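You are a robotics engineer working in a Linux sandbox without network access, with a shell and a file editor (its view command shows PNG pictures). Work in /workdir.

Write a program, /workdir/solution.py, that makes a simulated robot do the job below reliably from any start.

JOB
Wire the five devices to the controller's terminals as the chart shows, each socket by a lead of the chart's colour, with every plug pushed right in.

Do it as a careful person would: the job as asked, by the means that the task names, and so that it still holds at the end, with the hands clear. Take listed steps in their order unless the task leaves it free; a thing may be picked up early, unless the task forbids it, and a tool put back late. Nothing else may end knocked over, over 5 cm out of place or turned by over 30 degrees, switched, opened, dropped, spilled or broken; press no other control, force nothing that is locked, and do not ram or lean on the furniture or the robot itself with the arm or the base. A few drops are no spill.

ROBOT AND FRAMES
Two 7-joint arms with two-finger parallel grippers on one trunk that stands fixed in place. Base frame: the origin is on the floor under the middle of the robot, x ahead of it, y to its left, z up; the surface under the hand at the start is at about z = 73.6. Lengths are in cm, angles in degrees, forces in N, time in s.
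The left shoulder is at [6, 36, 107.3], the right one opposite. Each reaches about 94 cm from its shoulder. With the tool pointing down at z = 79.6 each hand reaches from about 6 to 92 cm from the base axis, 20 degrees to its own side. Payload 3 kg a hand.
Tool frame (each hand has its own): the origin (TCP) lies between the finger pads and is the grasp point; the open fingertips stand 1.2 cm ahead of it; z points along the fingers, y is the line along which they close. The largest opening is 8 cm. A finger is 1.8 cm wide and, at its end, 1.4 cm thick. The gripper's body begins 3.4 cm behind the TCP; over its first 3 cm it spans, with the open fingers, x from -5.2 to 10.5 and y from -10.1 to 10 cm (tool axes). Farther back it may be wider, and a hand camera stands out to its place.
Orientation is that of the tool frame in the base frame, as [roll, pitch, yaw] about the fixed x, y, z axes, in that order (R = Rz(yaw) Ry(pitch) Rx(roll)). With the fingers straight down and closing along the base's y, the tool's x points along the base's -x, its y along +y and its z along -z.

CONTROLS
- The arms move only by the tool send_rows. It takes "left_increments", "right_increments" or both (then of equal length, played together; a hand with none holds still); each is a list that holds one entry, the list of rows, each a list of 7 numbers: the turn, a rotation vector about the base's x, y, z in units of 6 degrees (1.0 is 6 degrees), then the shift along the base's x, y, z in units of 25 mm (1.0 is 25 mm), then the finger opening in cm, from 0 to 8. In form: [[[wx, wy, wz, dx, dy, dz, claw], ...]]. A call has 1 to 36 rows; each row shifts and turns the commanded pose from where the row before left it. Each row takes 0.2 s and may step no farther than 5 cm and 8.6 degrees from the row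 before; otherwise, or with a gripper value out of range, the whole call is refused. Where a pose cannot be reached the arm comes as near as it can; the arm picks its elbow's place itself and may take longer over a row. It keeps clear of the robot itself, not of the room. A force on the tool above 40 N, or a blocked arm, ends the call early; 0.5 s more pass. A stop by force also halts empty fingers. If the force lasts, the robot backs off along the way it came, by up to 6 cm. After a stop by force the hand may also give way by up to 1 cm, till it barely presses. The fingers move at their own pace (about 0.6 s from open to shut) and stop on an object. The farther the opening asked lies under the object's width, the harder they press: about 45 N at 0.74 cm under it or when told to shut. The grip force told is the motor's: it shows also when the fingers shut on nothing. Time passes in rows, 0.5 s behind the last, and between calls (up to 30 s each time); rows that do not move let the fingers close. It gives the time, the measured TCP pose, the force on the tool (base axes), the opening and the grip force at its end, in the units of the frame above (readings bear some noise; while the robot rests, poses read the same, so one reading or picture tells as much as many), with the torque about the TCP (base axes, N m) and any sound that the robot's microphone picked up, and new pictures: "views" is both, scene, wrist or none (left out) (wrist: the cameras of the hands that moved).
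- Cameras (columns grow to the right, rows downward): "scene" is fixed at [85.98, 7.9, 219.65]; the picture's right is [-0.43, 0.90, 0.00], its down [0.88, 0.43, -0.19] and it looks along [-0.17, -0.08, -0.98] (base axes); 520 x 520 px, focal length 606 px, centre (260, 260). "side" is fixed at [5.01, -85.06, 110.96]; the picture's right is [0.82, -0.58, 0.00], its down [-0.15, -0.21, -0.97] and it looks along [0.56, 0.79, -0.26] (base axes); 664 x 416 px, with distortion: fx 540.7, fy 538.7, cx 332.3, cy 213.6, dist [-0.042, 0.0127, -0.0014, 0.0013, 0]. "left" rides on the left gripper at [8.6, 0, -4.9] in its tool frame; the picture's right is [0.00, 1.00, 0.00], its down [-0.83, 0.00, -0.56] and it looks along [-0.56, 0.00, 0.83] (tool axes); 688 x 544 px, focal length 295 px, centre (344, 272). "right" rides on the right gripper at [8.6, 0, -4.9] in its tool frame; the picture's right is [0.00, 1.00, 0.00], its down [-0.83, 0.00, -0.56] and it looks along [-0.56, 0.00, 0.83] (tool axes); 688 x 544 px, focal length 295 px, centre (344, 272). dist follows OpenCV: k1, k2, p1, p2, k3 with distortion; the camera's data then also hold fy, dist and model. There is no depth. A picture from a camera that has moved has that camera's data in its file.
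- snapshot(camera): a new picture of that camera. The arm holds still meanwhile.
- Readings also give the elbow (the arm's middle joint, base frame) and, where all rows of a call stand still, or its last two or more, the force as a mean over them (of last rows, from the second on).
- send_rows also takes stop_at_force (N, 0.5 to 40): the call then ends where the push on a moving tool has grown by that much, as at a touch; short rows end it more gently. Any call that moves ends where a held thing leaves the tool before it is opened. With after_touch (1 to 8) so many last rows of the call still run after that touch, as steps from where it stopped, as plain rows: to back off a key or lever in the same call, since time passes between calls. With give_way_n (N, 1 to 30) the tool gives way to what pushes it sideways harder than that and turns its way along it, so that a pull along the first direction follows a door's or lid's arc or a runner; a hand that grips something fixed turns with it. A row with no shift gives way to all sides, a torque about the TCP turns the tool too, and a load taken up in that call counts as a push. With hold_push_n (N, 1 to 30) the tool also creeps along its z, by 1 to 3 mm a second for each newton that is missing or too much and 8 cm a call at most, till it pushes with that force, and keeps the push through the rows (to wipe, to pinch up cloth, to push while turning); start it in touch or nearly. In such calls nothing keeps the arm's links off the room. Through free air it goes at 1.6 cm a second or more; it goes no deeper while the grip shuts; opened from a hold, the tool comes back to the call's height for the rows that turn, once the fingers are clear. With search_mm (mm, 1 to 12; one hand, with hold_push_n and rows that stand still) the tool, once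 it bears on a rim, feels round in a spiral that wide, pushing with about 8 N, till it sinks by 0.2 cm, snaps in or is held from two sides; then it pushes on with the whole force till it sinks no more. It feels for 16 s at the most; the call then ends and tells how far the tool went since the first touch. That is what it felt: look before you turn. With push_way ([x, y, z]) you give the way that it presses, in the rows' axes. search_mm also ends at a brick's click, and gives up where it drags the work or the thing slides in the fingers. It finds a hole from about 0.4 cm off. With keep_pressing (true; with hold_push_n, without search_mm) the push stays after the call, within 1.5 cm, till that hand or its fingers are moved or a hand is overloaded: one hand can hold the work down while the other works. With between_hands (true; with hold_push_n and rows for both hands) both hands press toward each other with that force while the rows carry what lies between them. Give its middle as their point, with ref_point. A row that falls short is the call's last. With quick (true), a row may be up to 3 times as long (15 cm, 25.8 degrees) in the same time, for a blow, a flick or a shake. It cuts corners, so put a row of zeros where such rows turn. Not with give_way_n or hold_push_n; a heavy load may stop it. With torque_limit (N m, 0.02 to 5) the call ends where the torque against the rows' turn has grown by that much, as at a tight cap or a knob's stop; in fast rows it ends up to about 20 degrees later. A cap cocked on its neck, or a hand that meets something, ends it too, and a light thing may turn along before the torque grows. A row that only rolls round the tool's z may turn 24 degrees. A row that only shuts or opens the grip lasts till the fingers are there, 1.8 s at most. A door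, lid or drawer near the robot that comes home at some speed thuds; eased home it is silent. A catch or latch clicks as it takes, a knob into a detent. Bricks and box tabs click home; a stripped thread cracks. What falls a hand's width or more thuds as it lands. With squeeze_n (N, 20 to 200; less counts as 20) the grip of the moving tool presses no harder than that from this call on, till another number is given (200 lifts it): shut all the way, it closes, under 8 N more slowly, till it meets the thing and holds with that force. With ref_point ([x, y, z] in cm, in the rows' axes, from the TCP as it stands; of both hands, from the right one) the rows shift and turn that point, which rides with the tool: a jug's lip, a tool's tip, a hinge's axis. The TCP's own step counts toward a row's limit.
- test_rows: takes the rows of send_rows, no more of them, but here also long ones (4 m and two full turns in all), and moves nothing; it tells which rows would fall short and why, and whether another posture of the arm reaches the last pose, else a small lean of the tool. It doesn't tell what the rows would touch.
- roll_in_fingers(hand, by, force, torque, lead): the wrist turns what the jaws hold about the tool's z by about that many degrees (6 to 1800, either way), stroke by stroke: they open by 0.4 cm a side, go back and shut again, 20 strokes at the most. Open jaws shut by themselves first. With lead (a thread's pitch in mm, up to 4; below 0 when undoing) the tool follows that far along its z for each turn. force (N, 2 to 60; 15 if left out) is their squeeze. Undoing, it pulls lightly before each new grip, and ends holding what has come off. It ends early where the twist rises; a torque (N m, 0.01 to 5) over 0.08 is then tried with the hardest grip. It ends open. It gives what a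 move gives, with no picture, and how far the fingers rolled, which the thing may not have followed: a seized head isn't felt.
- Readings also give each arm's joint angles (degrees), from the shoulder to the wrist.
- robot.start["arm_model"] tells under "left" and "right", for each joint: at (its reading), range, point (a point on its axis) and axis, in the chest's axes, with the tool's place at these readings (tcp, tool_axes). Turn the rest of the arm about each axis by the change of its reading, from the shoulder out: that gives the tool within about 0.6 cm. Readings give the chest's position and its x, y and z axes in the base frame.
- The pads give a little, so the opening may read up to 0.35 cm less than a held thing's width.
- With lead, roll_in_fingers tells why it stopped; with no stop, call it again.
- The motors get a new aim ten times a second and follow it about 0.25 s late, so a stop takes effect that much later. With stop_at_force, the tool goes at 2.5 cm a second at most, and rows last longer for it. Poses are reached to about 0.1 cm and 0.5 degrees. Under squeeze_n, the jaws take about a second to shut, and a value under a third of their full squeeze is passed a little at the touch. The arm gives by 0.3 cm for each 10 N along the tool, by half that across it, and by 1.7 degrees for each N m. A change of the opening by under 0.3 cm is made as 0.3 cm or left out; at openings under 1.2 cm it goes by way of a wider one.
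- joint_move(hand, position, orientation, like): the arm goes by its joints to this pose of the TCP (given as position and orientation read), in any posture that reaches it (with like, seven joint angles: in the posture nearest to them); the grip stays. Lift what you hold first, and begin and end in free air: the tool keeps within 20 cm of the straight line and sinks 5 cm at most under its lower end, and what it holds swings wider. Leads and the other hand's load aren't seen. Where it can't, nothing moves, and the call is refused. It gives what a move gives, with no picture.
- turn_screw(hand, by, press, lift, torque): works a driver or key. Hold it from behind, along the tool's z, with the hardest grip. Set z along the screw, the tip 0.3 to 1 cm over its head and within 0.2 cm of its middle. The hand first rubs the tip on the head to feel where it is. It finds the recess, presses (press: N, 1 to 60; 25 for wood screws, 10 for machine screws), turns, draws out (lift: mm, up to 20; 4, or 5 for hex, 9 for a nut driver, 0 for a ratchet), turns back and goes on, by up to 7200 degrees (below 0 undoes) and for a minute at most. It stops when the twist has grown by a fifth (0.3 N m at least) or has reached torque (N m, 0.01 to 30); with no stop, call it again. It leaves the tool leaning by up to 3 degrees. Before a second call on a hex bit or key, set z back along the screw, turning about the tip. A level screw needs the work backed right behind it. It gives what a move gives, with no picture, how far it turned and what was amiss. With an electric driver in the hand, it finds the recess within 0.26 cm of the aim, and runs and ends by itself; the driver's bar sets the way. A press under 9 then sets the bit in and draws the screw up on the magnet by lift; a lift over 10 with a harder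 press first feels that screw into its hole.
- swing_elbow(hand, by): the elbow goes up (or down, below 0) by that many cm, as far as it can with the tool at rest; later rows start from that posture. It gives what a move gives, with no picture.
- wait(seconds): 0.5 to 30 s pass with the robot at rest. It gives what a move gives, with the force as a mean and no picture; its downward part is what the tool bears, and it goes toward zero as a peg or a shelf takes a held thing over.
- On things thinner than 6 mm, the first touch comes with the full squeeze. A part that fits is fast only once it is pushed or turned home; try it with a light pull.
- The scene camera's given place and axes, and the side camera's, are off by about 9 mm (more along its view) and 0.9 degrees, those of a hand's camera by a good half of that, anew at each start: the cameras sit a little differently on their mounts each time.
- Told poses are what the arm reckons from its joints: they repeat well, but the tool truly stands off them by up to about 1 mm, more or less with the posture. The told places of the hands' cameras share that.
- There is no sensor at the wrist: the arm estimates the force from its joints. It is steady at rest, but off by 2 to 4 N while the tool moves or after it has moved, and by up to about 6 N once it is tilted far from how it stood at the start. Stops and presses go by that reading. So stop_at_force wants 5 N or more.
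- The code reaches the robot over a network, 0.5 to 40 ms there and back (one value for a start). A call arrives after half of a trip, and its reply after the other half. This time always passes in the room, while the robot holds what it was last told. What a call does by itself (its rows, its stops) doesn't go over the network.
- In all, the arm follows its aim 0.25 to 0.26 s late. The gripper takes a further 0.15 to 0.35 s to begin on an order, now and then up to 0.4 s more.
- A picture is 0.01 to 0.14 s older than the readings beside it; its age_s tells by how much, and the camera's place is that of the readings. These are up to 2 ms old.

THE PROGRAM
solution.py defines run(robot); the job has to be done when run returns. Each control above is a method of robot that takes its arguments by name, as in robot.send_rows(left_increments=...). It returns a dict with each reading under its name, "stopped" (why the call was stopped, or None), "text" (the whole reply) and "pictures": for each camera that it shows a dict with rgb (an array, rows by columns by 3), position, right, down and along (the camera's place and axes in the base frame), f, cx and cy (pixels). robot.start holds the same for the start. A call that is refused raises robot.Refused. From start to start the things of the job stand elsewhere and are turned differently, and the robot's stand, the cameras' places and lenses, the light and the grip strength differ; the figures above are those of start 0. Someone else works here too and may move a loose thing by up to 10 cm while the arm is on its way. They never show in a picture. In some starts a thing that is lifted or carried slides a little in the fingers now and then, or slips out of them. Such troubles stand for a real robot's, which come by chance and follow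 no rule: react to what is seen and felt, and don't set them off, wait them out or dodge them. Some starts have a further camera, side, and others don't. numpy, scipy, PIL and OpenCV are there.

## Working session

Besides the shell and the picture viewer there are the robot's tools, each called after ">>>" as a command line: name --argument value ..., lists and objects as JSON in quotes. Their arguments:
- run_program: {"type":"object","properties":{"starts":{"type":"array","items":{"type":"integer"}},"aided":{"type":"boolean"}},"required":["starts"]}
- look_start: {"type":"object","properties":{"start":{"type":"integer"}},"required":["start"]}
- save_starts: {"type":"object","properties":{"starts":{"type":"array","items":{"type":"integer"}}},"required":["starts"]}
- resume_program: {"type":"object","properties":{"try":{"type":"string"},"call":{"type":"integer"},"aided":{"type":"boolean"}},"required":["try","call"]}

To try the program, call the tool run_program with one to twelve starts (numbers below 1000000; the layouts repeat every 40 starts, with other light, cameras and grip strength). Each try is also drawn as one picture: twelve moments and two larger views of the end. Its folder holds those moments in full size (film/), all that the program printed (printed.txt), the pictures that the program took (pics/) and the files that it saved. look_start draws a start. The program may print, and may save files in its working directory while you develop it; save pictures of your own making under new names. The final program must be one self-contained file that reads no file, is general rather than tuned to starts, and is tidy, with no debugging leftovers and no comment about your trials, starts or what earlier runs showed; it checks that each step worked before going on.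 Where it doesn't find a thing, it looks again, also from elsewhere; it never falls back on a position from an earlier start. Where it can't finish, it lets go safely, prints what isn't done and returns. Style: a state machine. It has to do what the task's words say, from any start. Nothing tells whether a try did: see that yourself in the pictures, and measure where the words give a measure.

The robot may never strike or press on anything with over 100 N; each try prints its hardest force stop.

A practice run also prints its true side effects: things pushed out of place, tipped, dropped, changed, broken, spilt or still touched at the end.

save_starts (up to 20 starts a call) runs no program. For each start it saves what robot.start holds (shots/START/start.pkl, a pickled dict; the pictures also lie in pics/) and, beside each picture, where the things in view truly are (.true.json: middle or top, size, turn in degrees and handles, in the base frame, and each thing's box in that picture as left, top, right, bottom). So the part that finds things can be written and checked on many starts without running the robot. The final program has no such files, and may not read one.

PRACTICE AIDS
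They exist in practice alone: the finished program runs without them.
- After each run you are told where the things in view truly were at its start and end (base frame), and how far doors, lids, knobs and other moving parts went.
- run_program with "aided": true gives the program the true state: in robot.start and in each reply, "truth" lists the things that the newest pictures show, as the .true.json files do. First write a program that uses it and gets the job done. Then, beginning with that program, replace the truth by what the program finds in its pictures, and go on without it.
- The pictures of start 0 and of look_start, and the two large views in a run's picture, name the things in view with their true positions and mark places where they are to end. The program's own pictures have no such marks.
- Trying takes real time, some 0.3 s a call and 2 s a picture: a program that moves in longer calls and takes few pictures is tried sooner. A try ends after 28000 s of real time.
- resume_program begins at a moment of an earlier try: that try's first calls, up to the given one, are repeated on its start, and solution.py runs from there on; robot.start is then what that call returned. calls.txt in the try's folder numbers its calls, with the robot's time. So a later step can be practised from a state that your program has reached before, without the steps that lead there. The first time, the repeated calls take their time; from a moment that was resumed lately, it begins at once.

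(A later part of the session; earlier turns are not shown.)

```bash
cd /workdir && cat src/p3_leads.py src/p4_plan.py
```

```text
# ---------------------------------------------------------------- plugs and cables

@dataclass(eq=False)
class Plug:
    """A plug, placed by the middle of its barrel; its pin points along yaw and pitch."""
    colour: int
    scale: float
    middle: np.ndarray
    yaw: float
    pitch: float = 0.0

    def point(self, behind):
        """The point on the axis that lies so many nominal cm behind the barrel's front."""
        along = self.scale * (PLUG_MIDDLE - np.asarray(behind))
        return self.middle + np.multiply.outer(along, heading(self.yaw, self.pitch))

    def moved(self, change):
        """The plug shifted ahead, left and up, and turned in yaw and pitch."""
        return replace(self, middle=self.middle + facing(self.yaw) @ change[:3],
                       yaw=self.yaw + change[3], pitch=self.pitch + change[4])

    def footprint(self):
        """Points all round the plug, pin and neck included."""
        behind = np.arange(-PIN_LENGTH, PLUG_END, 0.2)
        radii = self.scale * np.interp(behind, *np.vstack([[-0.01, 0.2], BARREL, NECK[1]]).T)
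        return np.vstack([self.point(behind) + np.outer(radii, heading(self.yaw + side))
                          for side in (90, -90)])

    def hulls(self, camera):
        """The outlines of barrel and neck in a picture."""
        angles = np.arange(16) * math.pi / 8
        circle = np.column_stack([np.cos(angles), np.sin(angles)])
        circle = self.scale * circle @ facing(self.yaw, self.pitch)[:, 1:].T
        for part in (BARREL, NECK):
            rings = self.point(part[:, 0])[:, None] + part[:, 1, None, None] * circle
            pixels = camera.project(rings).reshape(-1, 2)
            yield pixels[cv2.convexHull(pixels.astype(np.float32), returnPoints=False)[:, 0]]

    def outside(self, camera, pixels):
        """How many pixels each of `pixels` lies outside the plug's outline."""
        distances = []
        for hull in self.hulls(camera):
            edges = np.roll(hull, -1, axis=0) - hull
            normals = edges[:, ::-1] * (1, -1) / np.maximum(length(edges), 1e-9)[:, None]
            distances.append((pixels @ normals.T - np.sum(normals * hull, axis=1)).max(axis=1))
        return np.min(distances, axis=0)


@dataclass(eq=False)
class Lead:
    """What shows of a loose lead; `plug` is the end to take first, where `course` begins."""
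    colour: int
    points: np.ndarray
    plug: Plug = None
    partner: Plug = None
    course: np.ndarray = None


def footprints(plugs):
    return np.reshape([plug.footprint() for plug in plugs if plug], (-1, 3))


def curl(course):
    """How far a cable turns to the left about its middle."""
    turns = wrap(np.diff(bearing(np.diff(course, axis=0))))
    return turns[len(turns) // 4:-len(turns) // 4].sum()


class Sight:
    """A hand camera's picture, sorted into the leads' colours."""

    def __init__(self, bench, hand, told, fingertips):
        self.bench, self.camera = bench, bench.camera(hand, told)
        self.cover = colour_cover(told.rgb, bench.grey[hand])
        self.coloured = self.cover.max(axis=0)
        self.finger_row = int(self.camera.project(fingertips)[1]) - 3
        bright = told.rgb[..., :2].min(axis=2) > np.clip(1.8 * bench.grey[hand].mean(), 170, 225)
        self.glare = cv2.blur(bright.astype(np.float32), (41, 41))
        self.pixels = np.stack(np.indices(self.coloured.shape)[::-1], axis=-1)

    def ignore_ring(self, socket):
        ring = self.bench.socket(*socket) + [1.1 * heading(90, angle) for angle in range(0, 360, 15)]
        cv2.fillConvexPoly(self.coloured, self.camera.project(ring).round().astype(np.int32), 2.0)

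    def around(self, plug):
        """The pixels on and about a plug that no other colour hides, and their cover."""
        corners = np.vstack(list(plug.hulls(self.camera)))
        margin = 0.35 * self.camera.focal / max(self.camera.depth(plug.middle), 5.0) + 1
        left, top = np.maximum(corners.min(axis=0) - margin, 0).astype(int)
        right, bottom = np.maximum(corners.max(axis=0) + margin + 1, 0).astype(int)
        pixels = self.pixels[top:bottom, left:right].reshape(-1, 2)
        own = self.cover[plug.colour, top:bottom, left:right].ravel()
        hidden = self.coloured[top:bottom, left:right].ravel() > own + 0.2
        front, end = self.camera.project(plug.point([0.0, PLUG_END]))
        keep = ~hidden & ((pixels - end) @ (front - end) > 0)
        keep &= plug.outside(self.camera, pixels) < margin
        return pixels[keep], own[keep]

    def agreement(self, plug):
        """The shares of the plug's outline that its colour fills, and that it spills over."""
        pixels, own = self.around(plug)
        outside = plug.outside(self.camera, pixels)
        inner, outer = own[outside < -0.7], own[outside > 1.2]
        barrel = next(plug.hulls(self.camera)).astype(np.float32)
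        area = max(len(inner), 0.55 * cv2.contourArea(barrel), 1.0)
        return inner.sum() / area, outer.sum() / max(len(outer), 1)

    def shows(self, plug):
        filled, spilt = self.agreement(plug)
        return filled > 0.85 and spilt < 0.45


def fit_plug(sights, guess, spread):
    """The plug near `guess` that fits the pictures best; `spread` is how far off it may be."""
    plug, change = guess, np.zeros(5)
    for softness in (2.0, 0.6):
        patches = [(sight.camera, *sight.around(plug)) for sight in sights]

        def errors(values):
            moved = guess.moved(values * spread)
            return np.concatenate([values] + [
                expit(-moved.outside(camera, pixels) / softness) - own
                for camera, pixels, own in patches])

        change = least_squares(errors, change, ftol=1e-3, max_nfev=15).x
        plug = guess.moved(change * spread)
    return plug


class Scene:
    """What a sight shows of the leads that lie on the bench."""

    def __init__(self, sight, seated):
        self.sight, self.camera, self.bench = sight, sight.camera, sight.bench
        self.ground = self.camera.at_height(sight.pixels, 0.4)
        near = length(self.ground - self.camera.position) < 2.0 * self.camera.position[2]
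        open_view = ((inside_edge(self.ground) > 0) & near).astype(np.uint8)
        open_view[sight.finger_row:] = 0
        hulls = [self.camera.project(solid.corners) for solid in self.bench.solids]
        for hull in hulls + [hull for plug in seated for hull in plug.hulls(self.camera)]:
            cv2.fillConvexPoly(open_view, cv2.convexHull(hull.round().astype(np.int32)), 0)
        self.open_view = open_view.astype(np.float32)
        self.plugs = [plug for colour in COLOURS for plug in self.find_plugs(colour)]
        self.cables, self.cable_colours = self.cable_points()
        self.points = np.vstack([self.cables, footprints(self.plugs)])

    def rough_plugs(self, colour):
        """Places and yaws at which the colour has about a plug's shape, the likeliest first."""
        cover = self.sight.cover[colour]
        solid = cv2.morphologyEx(cover, cv2.MORPH_CLOSE, np.ones((2, 2))) * self.open_view > 0.5
        radius = cv2.distanceTransform(solid.astype(np.uint8), cv2.DIST_L2, 5)
        thick = radius * self.camera.depth(self.ground) / self.camera.focal > 0.42
        spots = self.camera.at_height(self.sight.pixels[thick], PLUG_RADIUS * self.bench.scale)
        spots = thinned(spots, 0.2)[:1500]
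        along = np.linspace(-1.2, 1.2, 5)
        template = ((0.4, along, (-0.35, 0.0, 0.35)), (0.15, (-2.7, -2.3, -1.9), [0.0]),
                    (-0.15, (2.2, 2.6), (-0.2, 0.2)), (-0.2, along, (-1.0, 1.0)),
                    (-0.1, (-2.7, -2.3), (-0.7, 0.7)))
        yaws = np.arange(-180.0, 180.0, 7.5)
        scores = 0.0
        for weight, ahead, left in template:
            offsets = [self.bench.scale * lattice(ahead, left, [0.0]) @ facing(y).T for y in yaws]
            scores += weight * self.camera.read(cover, spots[:, None, None] + offsets).mean(axis=2)
        best = scores.max(axis=1)
        return [(spots[k], yaws[scores[k].argmax()]) for k in np.argsort(-best) if best[k] > 0.3]

    def find_plugs(self, colour):
        plugs, tried = [], []
        for spot, yaw in self.rough_plugs(colour):
            if any(length(other.point([0.6, 1.6, 2.6]) - spot).min() < 0.85 for other in tried):
                continue
            guesses = [Plug(colour, self.bench.scale, spot, yaw + flip) for flip in (0.0, 180.0)]
            plug = max((fit_plug([self.sight], guess, LYING_SPREAD) for guess in guesses),
                       key=lambda each: np.subtract(*self.sight.agreement(each)))
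            tried += [guesses[0], plug]
            if self.sight.shows(plug) and all(length(p.middle - plug.middle) > 0.8 for p in plugs):
                plugs.append(plug)
        return plugs

    def cable_points(self):
        """Bench points under all that is coloured and isn't one of the plugs, and their colours."""
        plugs = np.zeros(self.open_view.shape, np.uint8)
        for hull in (hull for plug in self.plugs for hull in plug.hulls(self.camera)):
            cv2.fillConvexPoly(plugs, hull.round().astype(np.int32), 1)
        cables = self.sight.coloured * self.open_view * (1 - cv2.dilate(plugs, np.ones((5, 5))))
        cables = ndimage.binary_opening(cables > 0.5, np.ones((2, 2)))
        points = thinned(self.camera.at_height(self.sight.pixels[cables], CABLE_RADIUS), 0.1)
        return points, np.argmax([self.camera.read(each, points) for each in self.sight.cover], axis=0)

    def cable_at(self, colour, spot):
        """The middle and bearing of a single cable near the spot, or None."""
        own = self.cables[self.cable_colours == colour]
        for _ in range(2):
            near = own[length(own - spot) < 1.0]
            if len(near) < 15:
                return None
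            spot = near.mean(axis=0)
        (narrow, wide), axes = np.linalg.eigh(np.cov(near[:, :2].T))
        return (spot, bearing(axes[:, 1])) if narrow < 0.2 ** 2 and wide > 0.48 ** 2 else None

    def hidden_share(self, plug, behind):
        """How much of the plug's top is covered by other colours, at these places along it."""
        others = np.delete(self.sight.cover, plug.colour, axis=0).max(axis=0)
        return self.camera.read(others, plug.point(behind)).mean()

    def cable_start(self, plug):
        """Where the plug's cable seems to begin, on the bench, and its bearing there."""
        pixels = self.camera.project(plug.point([PLUG_END - 1.0, PLUG_END]))
        before, start = self.camera.at_height(pixels, CABLE_RADIUS)
        return start, bearing(start - before)

    def trace(self, plug, ends):
        """Follows a plug's cable by a beam search.

        Gives (cost, course) of the best way to each of the plugs in `ends` that was reached,
        and under None that of the best way of a cable's length that ends anywhere.
        """
        step, unseen = 0.5, 0.2
        turns = np.array([-34.0, -18.0, -7.0, 0.0, 7.0, 18.0, 34.0])
        bare = 1 - np.maximum(self.sight.cover[plug.colour], 0.7 * self.sight.coloured)
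        bare[self.camera.rgb[..., :2].min(axis=2) > 235] *= 0.4
        tolls = cv2.GaussianBlur(bare, (0, 0), 0.8) - unseen
        overhanging = (inside_edge(self.ground) < 0) & (tolls < 0) & (cv2.blur(bare, (15, 15)) > 0.4)
        tolls *= np.maximum(self.open_view, overhanging)
        start, way = self.cable_start(plug)
        courses, ways, costs = start[None, None], np.array([way]), np.zeros(1)
        goals = [(end, *self.cable_start(end)) for end in ends if end is not plug]
        full = round(CABLE_LENGTH / step)
        found = {}
        for count in range(1, round(1.3 * full)):
            parents = np.repeat(np.arange(len(ways)), len(turns))
            ways = np.add.outer(ways, turns).ravel()
            angles = np.radians(ways)
            heads = courses[parents, -1] + step * np.column_stack(
                [np.cos(angles), np.sin(angles), 0 * angles])
            costs = np.add.outer(costs, (turns / 45) ** 2).ravel()
            costs += unseen + self.camera.read(tolls, heads)
            order = np.argsort(costs)
            cells = (np.round(heads[:, :2] / 0.25) @ (1e3, 1e6) + np.round(wrap(ways) / 15))[order]
            keep = order[np.sort(np.unique(cells, return_index=True)[1])[:700]]
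            courses = np.concatenate([courses[parents[keep]], heads[keep, None]], axis=1)
            heads, ways, costs = heads[keep], ways[keep], costs[keep]
            if count == full:
                found[None] = costs[0], courses[0]
            for end, place, way in goals if count > 0.6 * full else []:
                arrived = np.flatnonzero((length(heads - place) < 0.5) & (abs(wrap(ways - way)) > 120))
                if len(arrived):
                    cost = costs[arrived[0]] + 0.5 * max(0, abs(count - full) - 0.12 * full)
                    if cost < found.get(end, (np.inf,))[0]:
                        found[end] = cost, courses[arrived[0]]
        return found

    def pair_off(self, colour, anchors):
        """Pairs off the ends of one colour: its lying plugs and the seated `anchors`.

        Gives for each end its partner, or None, and the course of its cable.
        """
        lying = [plug for plug in self.plugs if plug.colour == colour]
        traces = {end: self.trace(end, lying if end in anchors else lying + anchors)
                  for end in anchors + lying}

        def link(one, other):
            there = traces[one].get(other, (np.inf, None))
            back = traces.get(other, {}).get(one, (np.inf, None))
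            return there if there[0] <= back[0] else (back[0], back[1][::-1])

        def pairings(ends):
            if not ends:
                yield 0.0, {}
                return
            for other in [None] + ends[1:]:
                cost = link(ends[0], other)[0] if other else min(link(ends[0], None)[0], 8.0) + 2.0
                for more, pairs in pairings([end for end in ends[1:] if end is not other]):
                    yield cost + more, {**pairs, ends[0]: other, other: ends[0]}

        pairs = min(pairings(list(traces)), key=lambda each: each[0])[1]
        return {end: (pairs[end], link(end, pairs[end])[1]) for end in traces}

    def loose_leads(self, colour, loops):
        """The loose leads of a colour; `loops` holds the cable ends of those plugged in."""
        rest = np.vstack([self.cables[self.cable_colours == colour],
                          footprints(plug for plug in self.plugs if plug.colour == colour)])
        leads = []
        for plug, (partner, course) in self.pair_off(colour, []).items():
            if curl(course) > 90.0 and self.clear_of(loops, course).mean() > 0.1:
                outline = np.vstack([course, footprints([plug, partner])])
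                leads.append(Lead(colour, rest[distance_to(outline, rest) < 0.7], plug, partner, course))
        for lead in leads:
            rest = rest[distance_to(lead.points, rest) > 1.5]
        rest = thinned(rest[self.clear_of(loops, rest)], 0.3)
        if len(rest) > 1:
            groups = fclusterdata(rest, 2.5, "distance")
            leads += [Lead(colour, rest[groups == group])
                      for group, count in Counter(groups).items() if count > 25]
        return leads

    def clear_of(self, loops, points):
        """Whether no cable that hangs between these pairs of ends could show at the points."""
        rays = np.array([self.camera.at_height(self.camera.project(points), z) for z in (0, 3, 6, 9)])
        spans = length(rays[:, :, None, None] - np.reshape(loops, (-1, 2, 3))).sum(axis=3)
        return (spans > CABLE_LENGTH - 0.5).all(axis=(0, 2))


# ---------------------------------------------------------------- planning

HAND_POINTS = np.vstack([
    lattice((-0.9, 0.9), (-2.5, -1.2, 1.2, 2.5), (FINGER_LENGTH, -1.0)),
    *[lattice((-half, 0.0, half), np.linspace(-10.2, 10.2, 17), [-height])
      for half, height in ((1.9, 3.4), (2.3, 6.5), (3.2, 10.0))],
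    lattice((-5.2, -3.5), (-1.8, 0.0, 1.8), (-4.5, -8.0)),
    lattice((5.0, 7.0, 9.0, 11.0), (-2.2, 0.0, 2.2), (-3.4, -9.0)),
    [7.5 * heading(yaw) - height * UP for yaw in range(0, 360, 30) for height in (13, 19, 25)]])


@dataclass
class Grip:
    """A way to take a plug, or to take a cable and draw it along by `pull`."""
    cost: float
    hand: str
    pose: Pose
    opening: float
    colour: int
    plug: Plug = None
    pull: np.ndarray = None

    def onward(self):
        """Where the hand goes once it has shut."""
        if self.plug:
            return []
        lifted = self.pose.at_height(TUG_HEIGHT)
        return [lifted, lifted.shifted(self.pull), self.pose.shifted(self.pull + 0.6 * UP)]


class Hold:
    """How a plug sits in the fingers."""

    def __init__(self, pose, plug):
        self.plug = plug
        self.offset = (plug.middle - pose.place) @ pose.axes
        self.skew, self.lean = wrap(pose.yaw - plug.yaw), pose.tilt - plug.pitch

    def plug_at(self, pose):
        return replace(self.plug, middle=pose.place + pose.axes @ self.offset,
                       yaw=pose.yaw - self.skew, pitch=pose.tilt - self.lean)

    def pose_for(self, plug):
        yaw, tilt = plug.yaw + self.skew, plug.pitch + self.lean
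        return Pose(plug.middle - tool_axes(yaw, tilt) @ self.offset, yaw, tilt)


def hand_points(pose):
    return pose.place + HAND_POINTS @ pose.axes.T


def hand_gap(bench, *path):
    """How near the hand comes to the unit or the chart along a path."""
    poses = [path[0]] + [start.towards(goal, share) for start, goal in zip(path, path[1:])
                         for share in np.linspace(0.05, 1.0, 20)]
    return bench.gap(np.vstack([hand_points(pose) for pose in poses])).min()


def route(rig, hand, goal):
    """A path to the goal that goes over the leads, the unit and the chart."""
    start = rig.pose(hand)
    wanted = min(3.0, hand_gap(rig.bench, start), hand_gap(rig.bench, goal)) - 0.1
    for height in (TRAVEL_HEIGHT, 26.0, 35.0):
        path = [rig.within_reach(hand, pose.at_height(height))
                for pose in (start, goal) if pose.place[2] < height - 1] + [goal]
        if hand_gap(rig.bench, start, *path) > wanted:
            break
    return path


def viewpoint(x, y, tilt=-21.0, height=30.0):
    """The tool pose that puts the hand's camera over this place."""
    return Pose(np.array([x, y, height]) - tool_axes(0.0, tilt) @ CAMERA_ON_TOOL, 0.0, tilt)


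def grip_pose(point, yaw, tilt, floor=0.0):
    """The pose that has `point` well between the pads, but the fingertips not below `floor`."""
    fingers = tool_axes(yaw, tilt)[:, 2]
    depth = max(0.3, (floor + FINGER_LENGTH + 0.004 * abs(tilt) - point[2]) / -fingers[2])
    return Pose(point - depth * fingers, yaw, tilt)


def finger_gap(points, centre, yaw, opening):
    """How far the nearest of the points is from the patch of bench that the open fingers span."""
    size = (FINGER_HALF_WIDTH, opening / 2 + FINGER_THICKNESS)
    return (np.abs((points - centre) @ facing(yaw)[:, :2]) - size).max(axis=1).min(initial=9.0)


def arm_choices(rig, pose, hands=HANDS):
    """The hands, and the turns of their wrists, that may take this pose: (cost, hand, pose)."""
    gap = hand_gap(rig.bench, pose)
    if gap < 0.35:
        return
    for hand, turns in itertools.product(hands, (-1, 0, 1)):
        turned = replace(pose, yaw=wrap(pose.yaw) + 360.0 * turns)
        across = -SIDE[hand] * pose.place[1]
        spare_turn, spare_reach = rig.spare_turn(hand, turned), rig.spare_reach(hand, turned)
        if across < 22.0 and spare_turn > -15.0 and spare_reach > 0.0:
            yield (0.06 * max(0.0, 15.0 - spare_turn) + 0.2 * max(0.0, 4.0 - spare_reach)
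                   + 0.04 * max(0.0, across) + 0.5 * max(0.0, 1.5 - gap)
                   + 0.002 * abs(turned.yaw)), hand, turned


def plug_grips(rig, scene, plug, hands, leaning):
    """The ways to take a plug by its barrel; `hands` gives the cost of each that may do it."""
    others = footprints(other for other in scene.plugs
                        if length((other.middle - plug.middle)[:2]) > 0.7)
    cables = scene.cables[distance_to(plug.point(np.arange(0.0, 5.0, 0.3)), scene.cables) > 0.85]
    places, leans = ((2.2, 2.0), [15]) if leaning else ((1.75, 1.4, 2.1), (0, 10))
    for behind, skew, lean in itertools.product(places, (0, -10, 10, -20, 20), leans):
        centre, yaw, opening = plug.point(behind), plug.yaw + skew, PICK_OPENING + 0.03 * abs(skew)
        to_plugs, to_cables = (finger_gap(each, centre, yaw, opening) for each in (others, cables))
        if to_plugs < 0.1 or scene.hidden_share(plug, behind + np.linspace(-1, 1, 9)) > 0.05:
            continue
        cost = (abs(behind - places[0]) + 0.05 * abs(skew) + 0.1 * (lean - leans[0])
                + 2 * max(0.0, 0.5 - to_plugs) + 1.5 * max(0.0, 0.4 - to_cables) + 1.5 * (to_cables < 0))
        opening += np.clip(min(to_plugs, to_cables) - 0.4, 0.0, 0.8)
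        tilt = np.clip(plug.pitch + lean, -15.0, 16.0)
        pose = grip_pose(centre, yaw, tilt, 0.03 if to_cables > 0 else 0.3)
        for more, hand, turned in arm_choices(rig, pose, hands):
            yield Grip(cost + more + hands[hand], hand, turned, opening, plug.colour, plug)


def crowding(rig, clutter, spots, hands):
    """How bad the spots are for taking a plug: near clutter, an edge or the unit, or far off."""
    reach = np.min([length((spots - rig.shoulder(hand))[:, :2]) for hand in hands], axis=0)
    beside = np.abs(spots[:, 1]) - 26.5 * rig.bench.scale
    return (1.0 * np.maximum(0.0, 3.5 - distance_to(clutter, spots))
            + 1.5 * np.maximum(0.0, 4.0 - inside_edge(spots))
            + 1.0 * np.maximum(0.0, -np.maximum(beside, -13.0 - spots[:, 0]))
            + 0.8 * np.maximum(0.0, reach - 73.0))


def landing_depth(seats, points):
    """How far the points lie inside the patches where the free ends of these plugs' leads land."""
    middles = np.array([TAIL_PLACE + (0.0, seat.middle[1], 0.0) for seat in seats])
    return ((4.0, 5.0) - np.abs(points[..., None, :] - middles)[..., :2]).min(axis=-1).max(axis=-1)


def cable_grip(rig, scene, colour, spot):
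    """The ways to take a cable near a spot."""
    found = scene.cable_at(colour, spot)
    if not found or inside_edge(found[0]) < 0.6:
        return
    point, way = found
    others = scene.points[distance_to(point + np.outer(np.arange(-8, 9) / 4, heading(way)),
                                      scene.points) > 0.5]
    for skew in (0, 25, -25):
        opening = TUG_OPENING + 0.03 * abs(skew)
        gap = finger_gap(others, point, way + skew, opening)
        for flip, tilt in itertools.product((0, 180), (0, 12, -15, -30)) if gap > 0.05 else ():
            cost = 0.04 * (abs(tilt) + abs(skew)) + 2 * max(0.0, 0.5 - gap)
            for more, hand, pose in arm_choices(rig, grip_pose(point, way + skew + flip, tilt)):
                yield Grip(cost + more, hand, pose, opening + np.clip(gap - 0.4, 0.0, 1.0), colour)


def tugs(rig, scene, lead, clutter, hands, seats):
    """The ways to draw a lead by its cable to where `hands` can take its plug.

    The lead keeps its shape, but a plug lags sideways, the more the farther it is from the
    fingers. It is kept off the landing places that belong to `seats`.
    """
    clutter = clutter[distance_to(lead.points, clutter) > 0.8]
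    pulls = np.array([far * heading(yaw) for far in (4, 7, 10, 14, 19, 25) for yaw in range(0, 360, 15)])
    body = thinned(lead.points, 1.5)
    moved = body + pulls[:, None]
    swept = body + np.multiply.outer((0.25, 0.5, 0.75, 1.0), pulls)[:, :, None]
    costs = (0.04 * length(pulls) + 1.5 * np.maximum(0.0, 2.0 - inside_edge(moved)).max(axis=1)
             + 0.5 * length(pulls) * (distance_to(clutter, swept) < 0.8).mean(axis=(0, 2))
             + 2.0 * np.maximum(0.0, -rig.bench.gap(swept + 0.5 * UP)).max(axis=(0, 2)))
    if seats:
        costs += 2.0 * np.clip(landing_depth(seats, moved).max(axis=1) + 1.0, 0.0, 3.0)
    for spot in thinned(lead.points, 1.0):
        if lead.plug:
            share = length(lead.course - spot).argmin() / len(lead.course)
            left = heading(lead.plug.yaw + 90)
            lag = np.outer(np.clip(pulls @ left, -6.0, 6.0), left)
            ends = lead.plug.middle + pulls - min(1.0, 1.6 * share) * lag
            more = crowding(rig, clutter, ends, hands) + 5.0 * scene.camera.read(scene.sight.glare, ends)
            more += 0.15 * np.maximum(0.0, pulls @ heading(lead.plug.yaw))
            if lead.partner:
                others = lead.partner.middle + pulls - min(1.0, 1.6 - 1.6 * share) * lag
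                more += 1.2 * np.maximum(0.0, 5.0 - (ends - others) @ left)
        else:
            ends = body.mean(axis=0) + pulls
            more = (0.5 * crowding(rig, clutter, ends, hands) + 2.0 * (length(pulls) < 6.0)
                    + 8.0 * scene.camera.read(scene.sight.glare, moved).mean(axis=1)
                    + 1.5 - 0.15 * (pulls / length(pulls)[:, None]) @ (spot - body.mean(axis=0)))
        for grip in sorted(cable_grip(rig, scene, lead.colour, spot), key=lambda each: each.cost)[:3]:
            for k in np.argsort(costs + more)[:4]:
                if hand_gap(rig.bench, grip.pose.shifted(pulls[k])) > 0.5:
                    yield replace(grip, cost=2.5 + grip.cost + costs[k] + more[k], pull=pulls[k])


def laying_path(rig, hand, goal):
    """Lifts a lead clear, takes it round the unit and spreads it out to the right of the goal."""
    start = rig.pose(hand)
    x, y, _ = start.place
    hanging = [start, Pose([-10.0, goal.place[1] - 17.0, 0.0], 30.0)]
    if x > -8.0 and abs(y) > 20.0:
        hanging.insert(1, Pose([-14.0, math.copysign(max(26.0, abs(y)), y), 0.0], 0.7 * start.yaw))
    return [rig.within_reach(hand, pose.at_height(HANGING_HEIGHT)) for pose in hanging] + [
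        Pose([-10.0, goal.place[1] - 8.0, 24.0], 30.0), goal.at_height(15.0), goal]


def looping_path(rig, hand, goal):
    """Takes a lead's free end over the other leads to the goal."""
    return [rig.pose(hand).at_height(14.0), goal.at_height(14.5), goal]
```

```bash
cd /workdir && cat src/p2_bench.py
```

```text
# ---------------------------------------------------------------- the bench

def ring_template(row, size):
    """A socket's ring, light on dark, at `size` pixels to the nominal cm."""
    half = round(1.1 * size)
    radius = np.hypot(*np.mgrid[-half:half + 1, -half:half + 1])

    def disc(edge):
        return np.clip(edge * size - radius + 0.5, 0, 1)

    ring = disc(RING_RADII[1]) - disc(RING_RADII[0])
    if row == TERMINAL_ROW:
        ring += 0.7 * disc(HOLE_RADIUS)
    return cv2.GaussianBlur(ring.astype(np.float32), (0, 0), 0.07 * size)


def ring_images(rgb):
    """One grey picture for each row of sockets, in which that row's rings are light."""
    darkest = np.log(rgb.min(axis=2).astype(np.float32) + 25)
    return darkest, -darkest


def upright_grid(centre, yaw, half_width, half_height, size):
    across = np.arange(-round(half_width * size), round(half_width * size) + 1) / size
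    upward = np.arange(-round(half_height * size), round(half_height * size) + 1) / size
    return centre + across[None, :, None] * heading(yaw + 90) + upward[:, None, None] * UP


def match_rings(camera, image, template, grid):
    """How ring-like the picture is at the grid's inner points, and those points."""
    scores = cv2.matchTemplate(camera.read(image, grid), template, cv2.TM_CCOEFF_NORMED)
    half = len(template) // 2
    return scores, grid[half:-half, half:-half]


def peak_offset(before, peak, after):
    return 0.5 * (before - after) / min(before - 2 * peak + after, -1e-9)


def search_sockets(camera):
    """The best rough place of both socket rows in a picture, as (score, x, y, z, yaw)."""
    size = 20 / PITCH
    images = ring_images(camera.rgb)
    templates = [ring_template(row, size) for row in (DEVICE_ROW, TERMINAL_ROW)]
    best = (-1.0, 0.0, 0.0, 0.0, 0.0)
    for yaw in np.arange(-21.0, 21.1, 3.5):
        for distance in 12.0 * 1.05 ** np.arange(34):
            middle = np.append((camera.position + distance * heading(yaw))[:2], BENCH_HEIGHT)
            total = 0.0
            for row in (TERMINAL_ROW, DEVICE_ROW):
                centre = middle + ROW_DEPTH[row] * heading(yaw) + ROW_HEIGHT[row] * UP
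                grid = upright_grid(centre, yaw, 50.0, 4.0, size)
                scores, points = match_rings(camera, images[row], templates[row], grid)
                total = total + cv2.dilate(np.clip(scores, 0.35, 0.8), np.ones((5, 7)))
            span = total.shape[1] - 180
            comb = sum(total[:, 20 * k:20 * k + span] for k in range(10)) / 20
            comb = cv2.blur(comb, (5, 3))
            i, j = np.unravel_index(comb.argmax(), comb.shape)
            place = points[i, j + 90] - ROW_HEIGHT[DEVICE_ROW] * UP
            best = max(best, (float(comb[i, j]), *place, yaw))
    return best


class Bench:
    """Where the sockets are and how the hand cameras sit on their mounts."""

    def __init__(self):
        self.values = np.concatenate([[0.0, 0.0, BENCH_HEIGHT, 0.0, 1.0], np.zeros(12)])
        self.sightings, self.finger_sightings = [], []
        self.solids, self.grey = [], {}

    @property
    def origin(self):
        return self.values[:3]

    @property
    def axes(self):
        return turn("z", self.values[3])

    @property
    def scale(self):
        return self.values[4]

    def socket(self, row, index):
        return self.scale * np.array([ROW_DEPTH[row], (4.5 - index) * PITCH, ROW_HEIGHT[row]])

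    def from_base(self, place, axes):
        return (place - self.origin) @ self.axes, self.axes.T @ axes

    def to_base(self, place, axes):
        return self.origin + self.axes @ place, self.axes @ axes

    def mount(self, hand):
        return self.values[5:11] if hand == "left" else self.values[11:]

    def camera(self, hand, told):
        """A hand camera, as told in the base frame, at its true place in the bench frame."""
        true = told.corrected(self.mount(hand))
        return true.placed(*self.from_base(true.position, true.axes))

    def find_ring(self, camera, images, row, index, reach):
        """The point of the socket's face at which its ring is seen, or None."""
        expected = self.socket(row, index)
        if not camera.sees(expected, 14):
            return None
        size = 20.0
        half = 1.1 * self.scale + reach
        scores, points = match_rings(camera, images[row], ring_template(row, size * self.scale),
                                     upright_grid(expected, 0.0, half, half, size))
        i, j = np.unravel_index(scores.argmax(), scores.shape)
        if scores[i, j] < 0.7 or i in (0, len(scores) - 1) or j in (0, len(scores) - 1):
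            return None
        return points[i, j] + np.array([0.0, peak_offset(*scores[i, j - 1:j + 2]),
                                        peak_offset(*scores[i - 1:i + 2, j])]) / size

    def sight(self, views, reach):
        self.sightings = []
        for hand, told in views:
            camera, images = self.camera(hand, told), ring_images(told.rgb)
            found = {(row, index): self.find_ring(camera, images, row, index, reach)
                     for row in (DEVICE_ROW, TERMINAL_ROW) for index in range(10)}
            sockets = [socket for socket, point in found.items() if point is not None]
            if len(sockets) >= 3:
                pixels = camera.project(np.array([found[socket] for socket in sockets]))
                self.sightings.append((hand, told, sockets, pixels))

    def misses(self):
        """How far, in pixels, each ring was seen from where it is reckoned to be."""
        return np.concatenate([
            self.camera(hand, told).project(np.array([self.socket(*s) for s in sockets])) - pixels
            for hand, told, sockets, pixels in self.sightings])

    def adjust(self):
        """Fits the bench's place and scale and both camera mounts to the rings seen."""
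        usual = np.concatenate([[BENCH_HEIGHT, 0.0, 1.0], np.zeros(12)])
        spread = np.array([1.0, 30.0, 0.03] + ([0.5] * 3 + [0.35] * 3) * 2)

        def errors(values):
            self.values = values
            fingers = [told.corrected(self.mount(hand)).project(FINGER_CORNER) - pixel
                       for hand, told, pixel in self.finger_sightings]
            return np.concatenate([self.misses().ravel() / 0.6, (values[2:] - usual) / spread,
                                   *fingers * 8])

        self.values = least_squares(errors, self.values, loss="soft_l1", x_scale="jac").x

    def count_from_the_left(self):
        """Shifts the rows by whole sockets until the terminals' colours are in their order."""
        circle = np.array([[0.0, math.cos(a), math.sin(a)] for a in np.arange(12) * math.pi / 6])
        seen = []
        for hand, told, sockets, _ in self.sightings:
            camera = self.camera(hand, told)
            for index in (index for row, index in sockets if row == TERMINAL_ROW):
                ring, face = (np.log(camera.read(camera.rgb, self.socket(TERMINAL_ROW, index)
                                                 + radius * circle) + 10.0) for radius in (0.8, 1.4))
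                seen.append((index, nearest_colour(np.median(ring, 0) - np.median(face, 0))))
        shift = max(range(-6, 7), key=lambda by: sum(
            0 <= index + by < 10 and TERMINAL_COLOURS[index + by] == colour
            for index, colour in seen) - 0.1 * abs(by))
        self.values[:3] += shift * PITCH * self.scale * self.axes[:, 1]

    def fit(self, views):
        """Refines the bench on (hand, camera) views; tells whether they bear it out."""
        for reach in (1.4, 1.0, 0.5):
            self.sight(views, reach)
            if not self.sightings:
                return False
            self.adjust()
            if reach > 1.0:
                self.count_from_the_left()
        sockets = {socket for _, _, seen, _ in self.sightings for socket in seen}
        return len(sockets) >= 14 and np.median(length(self.misses())) < 1.0

    def sight_fingers(self, hand, views, opening):
        """Notes where the fingertips show in views whose cameras are told in the tool's frame."""
        camera = views[0].corrected(self.mount(hand))
        slopes = np.abs([np.gradient(ndimage.gaussian_filter(np.log(view.rgb.mean(axis=2) + 20), 1))
                         for view in views])
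        down, across = np.sqrt(slopes).mean(axis=0).astype(np.float32)
        shifts = lattice(*[np.arange(-8.0, 8.1, 0.25)] * 2)[:, None]
        half = opening / 2
        ends = lattice([0.0], np.outer([-1, 1], half + np.linspace(0.2, 1.2, 6)).ravel(), [0.0])
        faces = lattice([0.0], [-half, half], np.linspace(-0.6, -0.15, 6))
        scores = sum(sample(slope, camera.project(FINGER_CORNER + points) + shifts).mean(axis=1)
                     for slope, points in ((down, ends), (across, faces)))
        pixel = camera.project(FINGER_CORNER) + shifts[scores.argmax(), 0]
        self.finger_sightings.append((hand, views[0], pixel))

    def measure_grey(self, hand, told):
        camera = self.camera(hand, told)
        points = lattice(np.arange(BENCH_FRONT + 1, -2), np.arange(-BENCH_SIDE, BENCH_SIDE), [0.0])
        self.grey[hand] = np.median(camera.read(camera.rgb, points[camera.sees(points)]), axis=0)

    def outline_unit(self):
        self.solids = [Solid(self.scale * lattice(depth, (-half, half), (0.0, top)))
                       for depth, half, top in UNIT_BOXES]

    def gap(self, points):
        """About how far the points are from the unit and the chart."""
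        return np.min([solid.gap(points) for solid in self.solids], axis=0)


def inside_edge(points):
    """How far the points lie inside the bench's edges."""
    x, y = points[..., 0], points[..., 1]
    return np.min([x - BENCH_FRONT, BENCH_BACK - x, BENCH_SIDE - np.abs(y)], axis=0)


# ---------------------------------------------------------------- the chart

def on_chart(place, spots):
    """Bench points for (left, up) spots on a chart that stands at (x, y, yaw, scale)."""
    x, y, yaw, scale = place
    return np.array([x, y, 0.0]) + scale * spots @ facing(yaw, -CHART_LEAN)[:, 1:].T


def find_chart(sights):
    """The place of the chart, from its ten coloured bars."""
    bars = lattice(CHART_COLUMNS, (18.7, 21.4, 24.1))
    around = np.vstack([lattice(CHART_COLUMNS, (17.6, 25.2)),
                        lattice(np.add.outer(CHART_COLUMNS, (-1.6, 1.6)).ravel(), (19.0, 23.7))])
    images = [(sight.camera, cv2.GaussianBlur(sight.coloured, (0, 0), 2.0)) for sight in sights]

    def match(place, shifts=np.zeros((1, 1, 3))):
        return np.mean([camera.read(image, on_chart(place, bars) + shifts).mean(axis=1)
                        - camera.read(image, on_chart(place, around) + shifts).mean(axis=1)
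                        for camera, image in images], axis=0)

    shifts = lattice(np.arange(10.0, 38.0, 0.8), np.arange(-20.0, 20.0, 0.7), [0.0])[:, None]
    tries = [(match((0.0, 0.0, yaw, scale), shifts), yaw, scale)
             for yaw in range(-24, 25, 4) for scale in np.arange(0.78, 1.1, 0.035)]
    scores, yaw, scale = max(tries, key=lambda each: each[0].max())
    simplex = np.vstack([np.zeros(4), np.diag([0.5, 0.5, 2.0, -0.02])])

    def refined(foot, yaw, scale):
        guess = np.array([*foot[:2], yaw, scale])
        return minimize(lambda place: -match(place)[0], guess, method="Nelder-Mead",
                        options={"initial_simplex": guess + simplex, "xatol": 0.01}).x

    *foot, yaw, scale = refined(shifts[scores.argmax(), 0], yaw, scale)
    device = scale * (CHART_COLUMNS[0] - CHART_COLUMNS[2]) * heading(yaw + 90)[:2]
    return max((refined(foot + count * device, yaw, scale) for count in range(-2, 3)), key=match)


def chart_stand(place):
    board = on_chart(place, lattice((-CHART_HALF_WIDTH, CHART_HALF_WIDTH), (0.0, CHART_LENGTH)))
    return Solid(np.vstack([board, board * (1, 1, 0) + 6.0 * heading(place[2])]))


def best_picture(sights, points):
    """The picture at the points, from the nearest of the sights that show the most of them."""
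    camera = max((sight.camera for sight in sights), key=lambda each: (
        each.sees(points).mean(), -length(points - each.position).mean()))
    return camera.read(camera.rgb, points)


def read_chart(sights, place, bench):
    """The terminal of each device socket, or None if the chart can't be made out.

    The chart's numbers are compared with those printed on the controller's top, and the
    colour of each bar has to agree with the ring of the terminal so found.
    """
    spots = 0.09 * lattice(range(-23, 24), range(-19, 20)).reshape(47, 39, 2)
    label = bench.scale * (LABEL_OFFSET + LABEL_SIZE * spots[4:-4, 4:-4] @ np.eye(3)[[1, 0]])
    labels = [best_picture(sights, bench.socket(TERMINAL_ROW, k) + label) for k in range(10)]
    likeness, colours = [], []
    for column in CHART_COLUMNS:
        number = best_picture(sights, on_chart(place, spots + (column, CHART_NUMBERS)))
        likeness.append([cv2.matchTemplate(number, each, cv2.TM_CCOEFF_NORMED).max()
                         for each in labels])
        bar_and_paper = lattice((column, column + 1.7), (18.8, 19.3, 23.5, 24.0)).reshape(2, 4, 2)
        bar, paper = np.log(best_picture(sights, on_chart(place, bar_and_paper)) + 10.0).mean(axis=1)
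        colours.append(nearest_colour(bar - paper))
    scores = np.array(likeness) * np.equal.outer(colours, TERMINAL_COLOURS)
    sockets, terminals = linear_sum_assignment(scores, maximize=True)
    return terminals.tolist() if scores[sockets, terminals].min() > 0.6 else None
```

```bash
cd /workdir && for f in build spy x_run util s l v ed t_tug; do echo "#### $f"; cat dev/$f.py; done; ls runs
```

```text
#### build
"""build.py [final] [limit=N] [resume=runs/X:call]"""
import sys,glob,base64,zlib,pickle
s=''.join(open(f).read() for f in sorted(glob.glob('/workdir/src/p*.py')))
a=dict(x.split('=') if '=' in x else (x,1) for x in sys.argv[1:])
if 'final' not in a:
    s+=open('/workdir/dev/spy.py').read()+open('/workdir/dev/x_run.py').read()
    if 'limit' in a: s+='LIMIT = %s\n'%a['limit']
    if 'resume' in a:
        d,n=a['resume'].split(':'); st=pickle.load(open('%s/state_%03d.pkl'%(d,int(n)),'rb')); st['clutter']=st['clutter'][::5]
        s+='RESUME = (%d, %r)\n'%(int(n),base64.b64encode(zlib.compress(pickle.dumps(st))).decode())
    if 'extra' in a: s+=open(a['extra']).read()
open('/workdir/solution.py','w').write(s); compile(s,'s','exec')
#### spy


# ---- practice-only logging
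import pickle, time, copy, traceback
np.set_printoptions(suppress=True, precision=2, linewidth=200)
_LOG = open('log.txt', 'w', buffering=1) if __name__ != 'solution' or True else None
_T0 = time.time()
def log(*a): print(*a, file=_LOG)
class Spy:
    def __init__(s, robot): s._r = robot; s.start = robot.start; s.Refused = robot.Refused; s.n = 0; s.job = None
    def __getattr__(s, name):
        def call(**k):
            s.n += 1
            r = getattr(s._r, name)(**k)
            with open('replies.pkl', 'ab') as f:
                pickle.dump((s.n, name, k, {**r, 'pictures': {c: {a: b for a, b in p.items() if a != 'rgb'} for c, p in r.get('pictures', {}).items()}}), f)
            if name == 'snapshot': log('  %d snap %s' % (s.n, k['camera']))
            elif name == 'test_rows':
                if 'every row' not in r['text']: log('  %d test' % s.n, list(k)[0][:1], r['text'][:170].replace('\n', ' | '))
            else:
                hands = [h for h in HANDS if h + '_increments' in k or k.get('hand') == h]
                b = s.job.bench; o = []
                for h in hands:
                    p, a = b.from_base(np.array(r[h + '_position']), Rotation.from_euler('xyz', r[h + '_orientation'], degrees=True).as_matrix())
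                    q = s.job.rig.as_pose(h, p, a)
                    o.append('%s%s y%.0f t%.1f F%s w%.2f' % (h[0], p, q.yaw, q.tilt, (np.array(r[h + '_force']) @ b.axes).round().astype(int), r[h + '_width']))
                extra = [l for l in r['text'].split('\n') if l.strip() and not l.startswith(('left_', 'right_', 'chest', 'clock', 'left joints', 'right joints')) and l != r['stopped']]
                log('  %d %.1f/%d' % (s.n, r['clock'], time.time() - _T0), *o, ('STOP ' + re.sub(r'stopped in row \d+ .\w+ hand.: |; the commanded pose.*|the force on the tool changed by as much as was ', '', r['stopped'])[:130]) if r['stopped'] else '', ' | '.join(e[:110] for e in extra))
            return r
        return call
#### x_run
_fit = fit_plug
def fit_plug(sights, guess, spread):
    p = _fit(sights, guess, spread)
    if spread is not LYING_SPREAD:
        log('   FIT', COLOUR_NAMES[p.colour], p.middle, 'y%.1f p%.1f' % (p.yaw, p.pitch), 'd', (p.middle - guess.middle) @ facing(guess.yaw), 'dy%.1f dp%.1f' % (p.yaw - guess.yaw, p.pitch - guess.pitch), np.array([s.agreement(p) for s in sights]).ravel())
    return p
def _name(s): return 'DT'[s[0]] + str(s[1]) if s else '-'
def _dump(j, n):
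    b = j.bench
    pickle.dump(dict(values=b.values, grey=b.grey, solids=[s.corners for s in b.solids], order=j.order, mates=j.mates, seats={k: vars(v) for k, v in j.seats.items()},
        seated=j.seated, tries=j.tries, clutter=j.clutter.astype('f4'), opening=j.rig.opening, yaw=j.rig.yaw), open('state_%03d.pkl' % n, 'wb'))
def _load(j, d):
    b = j.bench; b.values = d['values']; b.grey = d['grey']; b.solids = [Solid(c) for c in d['solids']]
    j.seats = {k: Plug(**v) for k, v in d['seats'].items()}
    for k in 'order mates seated'.split(): setattr(j, k, d[k])
    j.clutter = d['clutter'].astype(float); j.rig.opening = d['opening']; j.rig.yaw = d['yaw']
RESUME = None
LIMIT = None
def run(robot):
    spy = Spy(robot); j = spy.job = Job(spy); state = State.SURVEY
    if RESUME:
        import base64, zlib
        _load(j, pickle.loads(zlib.decompress(base64.b64decode(RESUME[1])))); state = State.CHOOSE; spy.n = RESUME[0]
    chosen = 0
    try:
        while state is not State.DONE:
            if state is State.CHOOSE:
                _dump(j, spy.n); chosen += 1
                if LIMIT and chosen > LIMIT: state = State.FINISH
            g = j.grip
            log('==', state.name, _name(j.socket), 'try', j.tries[j.socket], *(('%s cost %.2f' % (g.hand, g.cost), g.pose.place, 'y%.0f t%.0f' % (g.pose.yaw, g.pose.tilt), COLOUR_NAMES[g.colour], g.pull) if state in (State.GRASP, State.TUG, State.CARRY) else ()),
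                *(('off', j.hold.offset, 'lean %.1f skew %.1f' % (j.hold.lean, j.hold.skew)) if state in (State.ALIGN, State.INSERT) else ()),
                *(('short %.2f' % j.shortfall(),) if state in (State.RELEASE, State.PRESS, State.REGRIP) else ()))
            state = j.step(state)
    except Exception:
        log(traceback.format_exc()); raise
    print('tries', {_name(s): n for s, n in j.tries.items() if n > 1}, 'sounds', j.rig.sounds, 'clock', j.rig.reply['clock'])
#### util
import json,glob,cv2,numpy as np,sys,os
sys.path.insert(0,'/workdir/dev')
from mont import mont
def load_src(*parts):
    ns={'__name__':'sol'}
    import types; m=types.ModuleType('sol'); sys.modules['sol']=m
    for f in sorted(glob.glob('/workdir/src/p*.py')):
        exec(compile(open(f).read(),f,'exec'),m.__dict__)
    return m
def pic(f):
    d=json.load(open(f[:-4]+'.json')); d['rgb']=cv2.imread(f)[...,::-1]; return d
import pickle
def survey_data(S,pat='runs/008*'):
    for d in sorted(glob.glob('/workdir/'+pat)):
        b=S.Bench(); b.values=pickle.load(open(d+'/bench.pkl','rb'))
        yield int(d.split('start')[1]),b,{h:[S.Camera.of(pic(f)) for f in sorted(glob.glob(f'{d}/pics/*_{h}.png'))[1:]] for h in S.HANDS}
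CAX=np.array([[0,1,0],[-.829,0,-.559],[-.559,0,.829]]).T
def tool_of(S,told):
    st=tool_of.__dict__.setdefault('st',pickle.load(open('/workdir/shots/0/start.pkl','rb')))
    c0=S.Camera.of(st['pictures']['left']); T=S.DOWN
    cp=(c0.position-st['left_position'])@T; ax=T.T@c0.axes
    R=told.axes@ax.T
    return told.position-R@cp,R
def sight(S,b,h,told):
    p,R=b.from_base(*tool_of(S,told)); return S.Sight(b,h,told,p+R@S.FINGER_CORNER)
PAL=np.array([[0,0,255],[0,255,255],[0,255,0],[255,80,0]])
def draw(S,s,plugs=(),k=2,mask=False,lines=()):
    im=np.ascontiguousarray(s.camera.rgb[...,::-1])
    if mask: im=np.clip(im*.3+np.einsum('chw,cd->hwd',s.cover,PAL)*.7,0,255).astype('u1')
    im=cv2.resize(im,None,fx=k,fy=k,interpolation=cv2.INTER_CUBIC)
    I=lambda q:np.round(((np.asarray(q)+.5)*k-.5)*8).astype('i4')
    for p in plugs:
        for hl in p.hulls(s.camera): cv2.polylines(im,[I(hl)],True,(255,255,255),1,cv2.LINE_AA,3)
        cv2.polylines(im,[I(s.camera.project(p.point([0,-1.6])))],False,(255,0,255),1,cv2.LINE_AA,3)
    for l in lines: cv2.polylines(im,[I(s.camera.project(l))],False,(255,255,255),1,cv2.LINE_AA,3)
    return np.ascontiguousarray(im[::-1,::-1])
def benches(S):
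    D=pickle.load(open('/workdir/tmp/d008.pkl','rb'))
    for n,b,V in survey_data(S):
        b.values,b.grey,place=D[n]; b.outline_unit(); b.solids.append(S.chart_stand(place)); yield n,b,V
from v import rundir,snaps
class Try:
    """a finished try, for offline work"""
    def __init__(s,S,r):
        s.S=S; s.d=rundir(r); s.snaps=snaps(s.d); s.rep={}; s.log=open(s.d+'/log.txt').read()
        with open(s.d+'/replies.pkl','rb') as f:
            while True:
                try: n,name,k,rep=pickle.load(f); s.rep[n]=(name,k,rep)
                except EOFError: break
        s.states=sorted(int(f.split('_')[-1][:-4]) for f in glob.glob(s.d+'/state_*.pkl'))
    def job(s,call):
        S=s.S; n=max([k for k in s.states if k<=call] or s.states[:1]); d=pickle.load(open(s.d+'/state_%03d.pkl'%n,'rb'))
        k=max(k for k in s.rep if k<=call and 'left_position' in s.rep[k][2])
        class R:
            start={**pickle.load(open('/workdir/shots/0/start.pkl','rb')),**s.rep[k][2]}
            def snapshot(self,camera): return {'pictures':{camera:pic(s.snaps[call])}}
        j=S.Job(R()); b=j.bench; b.values=d['values']; b.grey=d['grey']; b.solids=[S.Solid(c) for c in d['solids']]
        j.seats={k:S.Plug(**v) for k,v in d['seats'].items()}
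        for k in 'order mates seated'.split(): setattr(j,k,d[k])
        return j
    def hand(s,call): return s.rep[call][1]['camera']
    def calls(s,state):
        import re
        for m in re.finditer(r'== %s ([DT])(\d)([^\n]*)\n(?:  [^\n]*\n)*?  (\d+) snap'%state,s.log): yield ('DT'.index(m[1]),int(m[2])),int(m[4]),m[3]
#### s
"""s.py run... : one line for each attempt"""
import sys,re,glob
sys.path.insert(0,'/workdir/dev')
from v import rundir
bad='-b' in sys.argv
for r in [a for a in sys.argv[1:] if a[0]!='-']:
  for d in ([rundir(r)] if '.' in r else sorted(glob.glob('/workdir/runs/%03d_*'%int(r)))):
    print('#',d.split('/')[-1]); t=open(d+'/log.txt').read()
    for part in t.split('== CHOOSE')[1:]:
        o=[];name=''
        for l in part.split('\n')[1:]:
            if l.startswith('=='):
                w=l.split(); name=name or w[2]+'/'+w[4]; o.append(w[1][:3]+(w[5][0]+w[7][:-3] if w[1] in('GRASP','TUG') else ''))
            elif ' snap ' in l and 'heard' not in l: o.append(l.split()[0])
            else:
                for k,v in (('left the tool','SLIP'),('heard: snap','*'),('pop','POP'),('thud','THUD'),('it sank','srch'),(' test ','t'),('Traceback','CRASH'),('passed its limit','FORCE'),('blocked','BLOCK'),('NOTE','NOTE'),('out of reach','FAR')):
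                    if k in l: o.append(v+(l.split()[0] if v.isupper() and v!='NOTE' else ''))
        s=' '.join(o)
        if not bad or not re.fullmatch(r'(CLE[ \d]+)?FIN[ \dt]+GRA\S+[ \d]+CAR[ \d]+ALI[ \d]+INS( srch)? PRE( \d+ REG PRE)? \* REL',s) or '*' not in s: print(' ',name,s)
#### l
"""l.py run a-b ... : log lines"""
import sys,re
sys.path.insert(0,'/workdir/dev')
from v import rundir
r=None
for a in sys.argv[1:]:
    if '-' not in a: r=a; continue
    lo,hi=map(int,a.split('-')); n=0; print('#',r)
    for l in open(rundir(r)+'/log.txt'):
        m=re.match(r'  (\d+) ',l)
        if m: n=int(m.group(1))
        if lo<=n<=hi and not re.match(r'  \d+ snap',l) and not l.startswith('== CHOOSE'): print(re.sub(r' +',' ',re.sub(r'/\d+ ',' ',l)).strip()[:260])
#### v
"""v.py run cols scale [crop=x0,y0,x1,y1] call... (call may be run:call) -> tmp/m.png"""
import sys,glob,re,os,cv2,numpy as np
sys.path.insert(0,'/workdir/dev')
from mont import mont
def rundir(r):
    a,b=r.split('.'); return glob.glob('/workdir/runs/%03d_*start%s'%(int(a),b))[0]
def snaps(d):
    calls=[int(m) for m in re.findall(r'^  (\d+) snap',open(d+'/log.txt').read(),re.M)]
    fs=sorted([f for f in glob.glob(d+'/pics/*.png') if int(os.path.basename(f).split('_')[0])>0],key=lambda f:int(os.path.basename(f).split('_')[0]))
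    return dict(zip(calls[::-1],fs[::-1]))
if __name__=='__main__':
    if os.path.exists('/workdir/tmp/m.png'): os.remove('/workdir/tmp/m.png')
    r=sys.argv[1]; ims=[]; crop=None; k=float(sys.argv[3])
    for c in sys.argv[4:]:
        if c.startswith('crop='): crop=[int(x) for x in c[5:].split(',')] if c[5:] else None; continue
        if ':' in c: r,c=c.split(':')
        f=snaps(rundir(r))[int(c)]; a=cv2.imread(f)
        if 'left' in f or 'right' in f: a=a[::-1,::-1]
        if crop: a=a[crop[1]:crop[3],crop[0]:crop[2]]
        a=cv2.resize(np.ascontiguousarray(a),None,fx=k,fy=k,interpolation=cv2.INTER_CUBIC if k>1 else cv2.INTER_AREA)
        cv2.putText(a,r+':'+c,(3,14),0,0.5,(255,0,255),2); ims.append(a)
    mont(ims,'/workdir/tmp/m.png',int(sys.argv[2]),1)
#### ed
import re
def sub(f,a,b):
    f='/workdir/'+f; s=open(f).read(); assert s.count(a)==1,(f,s.count(a),a); open(f,'w').write(s.replace(a,b))
def put(f,name,new):
    """replace a def (top-level or method) by new text"""
    f='/workdir/'+f; L=open(f).read().split('\n')
    k=[i for i,l in enumerate(L) if re.match(r'\s*(def|class) %s\b'%name,l)]
    ind=len(new)-len(new.lstrip(' '))
    if new: k=[i for i in k if len(L[i])-len(L[i].lstrip())==ind]
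    assert len(k)==1,(name,k); i=k[0]; ind=len(L[i])-len(L[i].lstrip()); j=i+1
    while j<len(L) and (not L[j].strip() or len(L[j])-len(L[j].lstrip())>ind): j+=1
    if new:
        while not L[j-1].strip(): j-=1
    L[i:j]=new.rstrip('\n').split('\n') if new else []
    open(f,'w').write('\n'.join(L).rstrip('\n')+'\n')
#### t_tug
from util import *; import time
S=load_src(); ims=[]
for a in sys.argv[1:]:
    r,c,col,*sock=a.split(':'); c=int(c); col='rygb'.index(col)
    t=Try(S,r); j=t.job(c); t0=time.time(); sc=j.look(t.hand(c)); t1=time.time(); leads=j.loose_leads(sc,col); t2=time.time(); L=[]
    seats=[j.seats[0,k] for k in range(int(sock[0]),10)] if sock else []
    for lead in leads:
        G=sorted(S.tugs(j.rig,sc,lead,j.clutter,S.HANDS,seats),key=lambda g:g.cost)
        P=sorted(S.plug_grips(j.rig,sc,lead.plug,dict(left=0,right=0),False),key=lambda g:g.cost) if lead.plug else []
        print(a,bool(lead.plug),bool(lead.partner),len(G),[round(g.cost,1) for g in G[:1]+P[:1]],'t %.1f %.1f %.1f'%(t1-t0,t2-t1,time.time()-t2))
        for g in G[:1]:
            p=g.pose.place*(1,1,0); w=(g.opening/2+1.43)*S.heading(g.pose.yaw+90); L+=[np.array([p-w,p+w,p,p+g.pull])]
    ims.append(draw(S,sc.sight,[l.plug for l in leads if l.plug],k=1,lines=L)[130:])
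mont(ims,'tmp/m.png',3,.8)
003_start0
004_start0
005_start0
006_start0
006_start40
006_start80
007_start0
007_start1
007_start10
007_start13
007_start14
007_start2
007_start20
007_start23
007_start5
007_start6
007_start8
007_start9
008_start10
008_start17
008_start20
008_start23
008_start3
008_start40
008_start6
008_start8
009_start17
009_start40
010_start5
011_start0
011_start3
011_start8
012_start0
012_start3
012_start8
```

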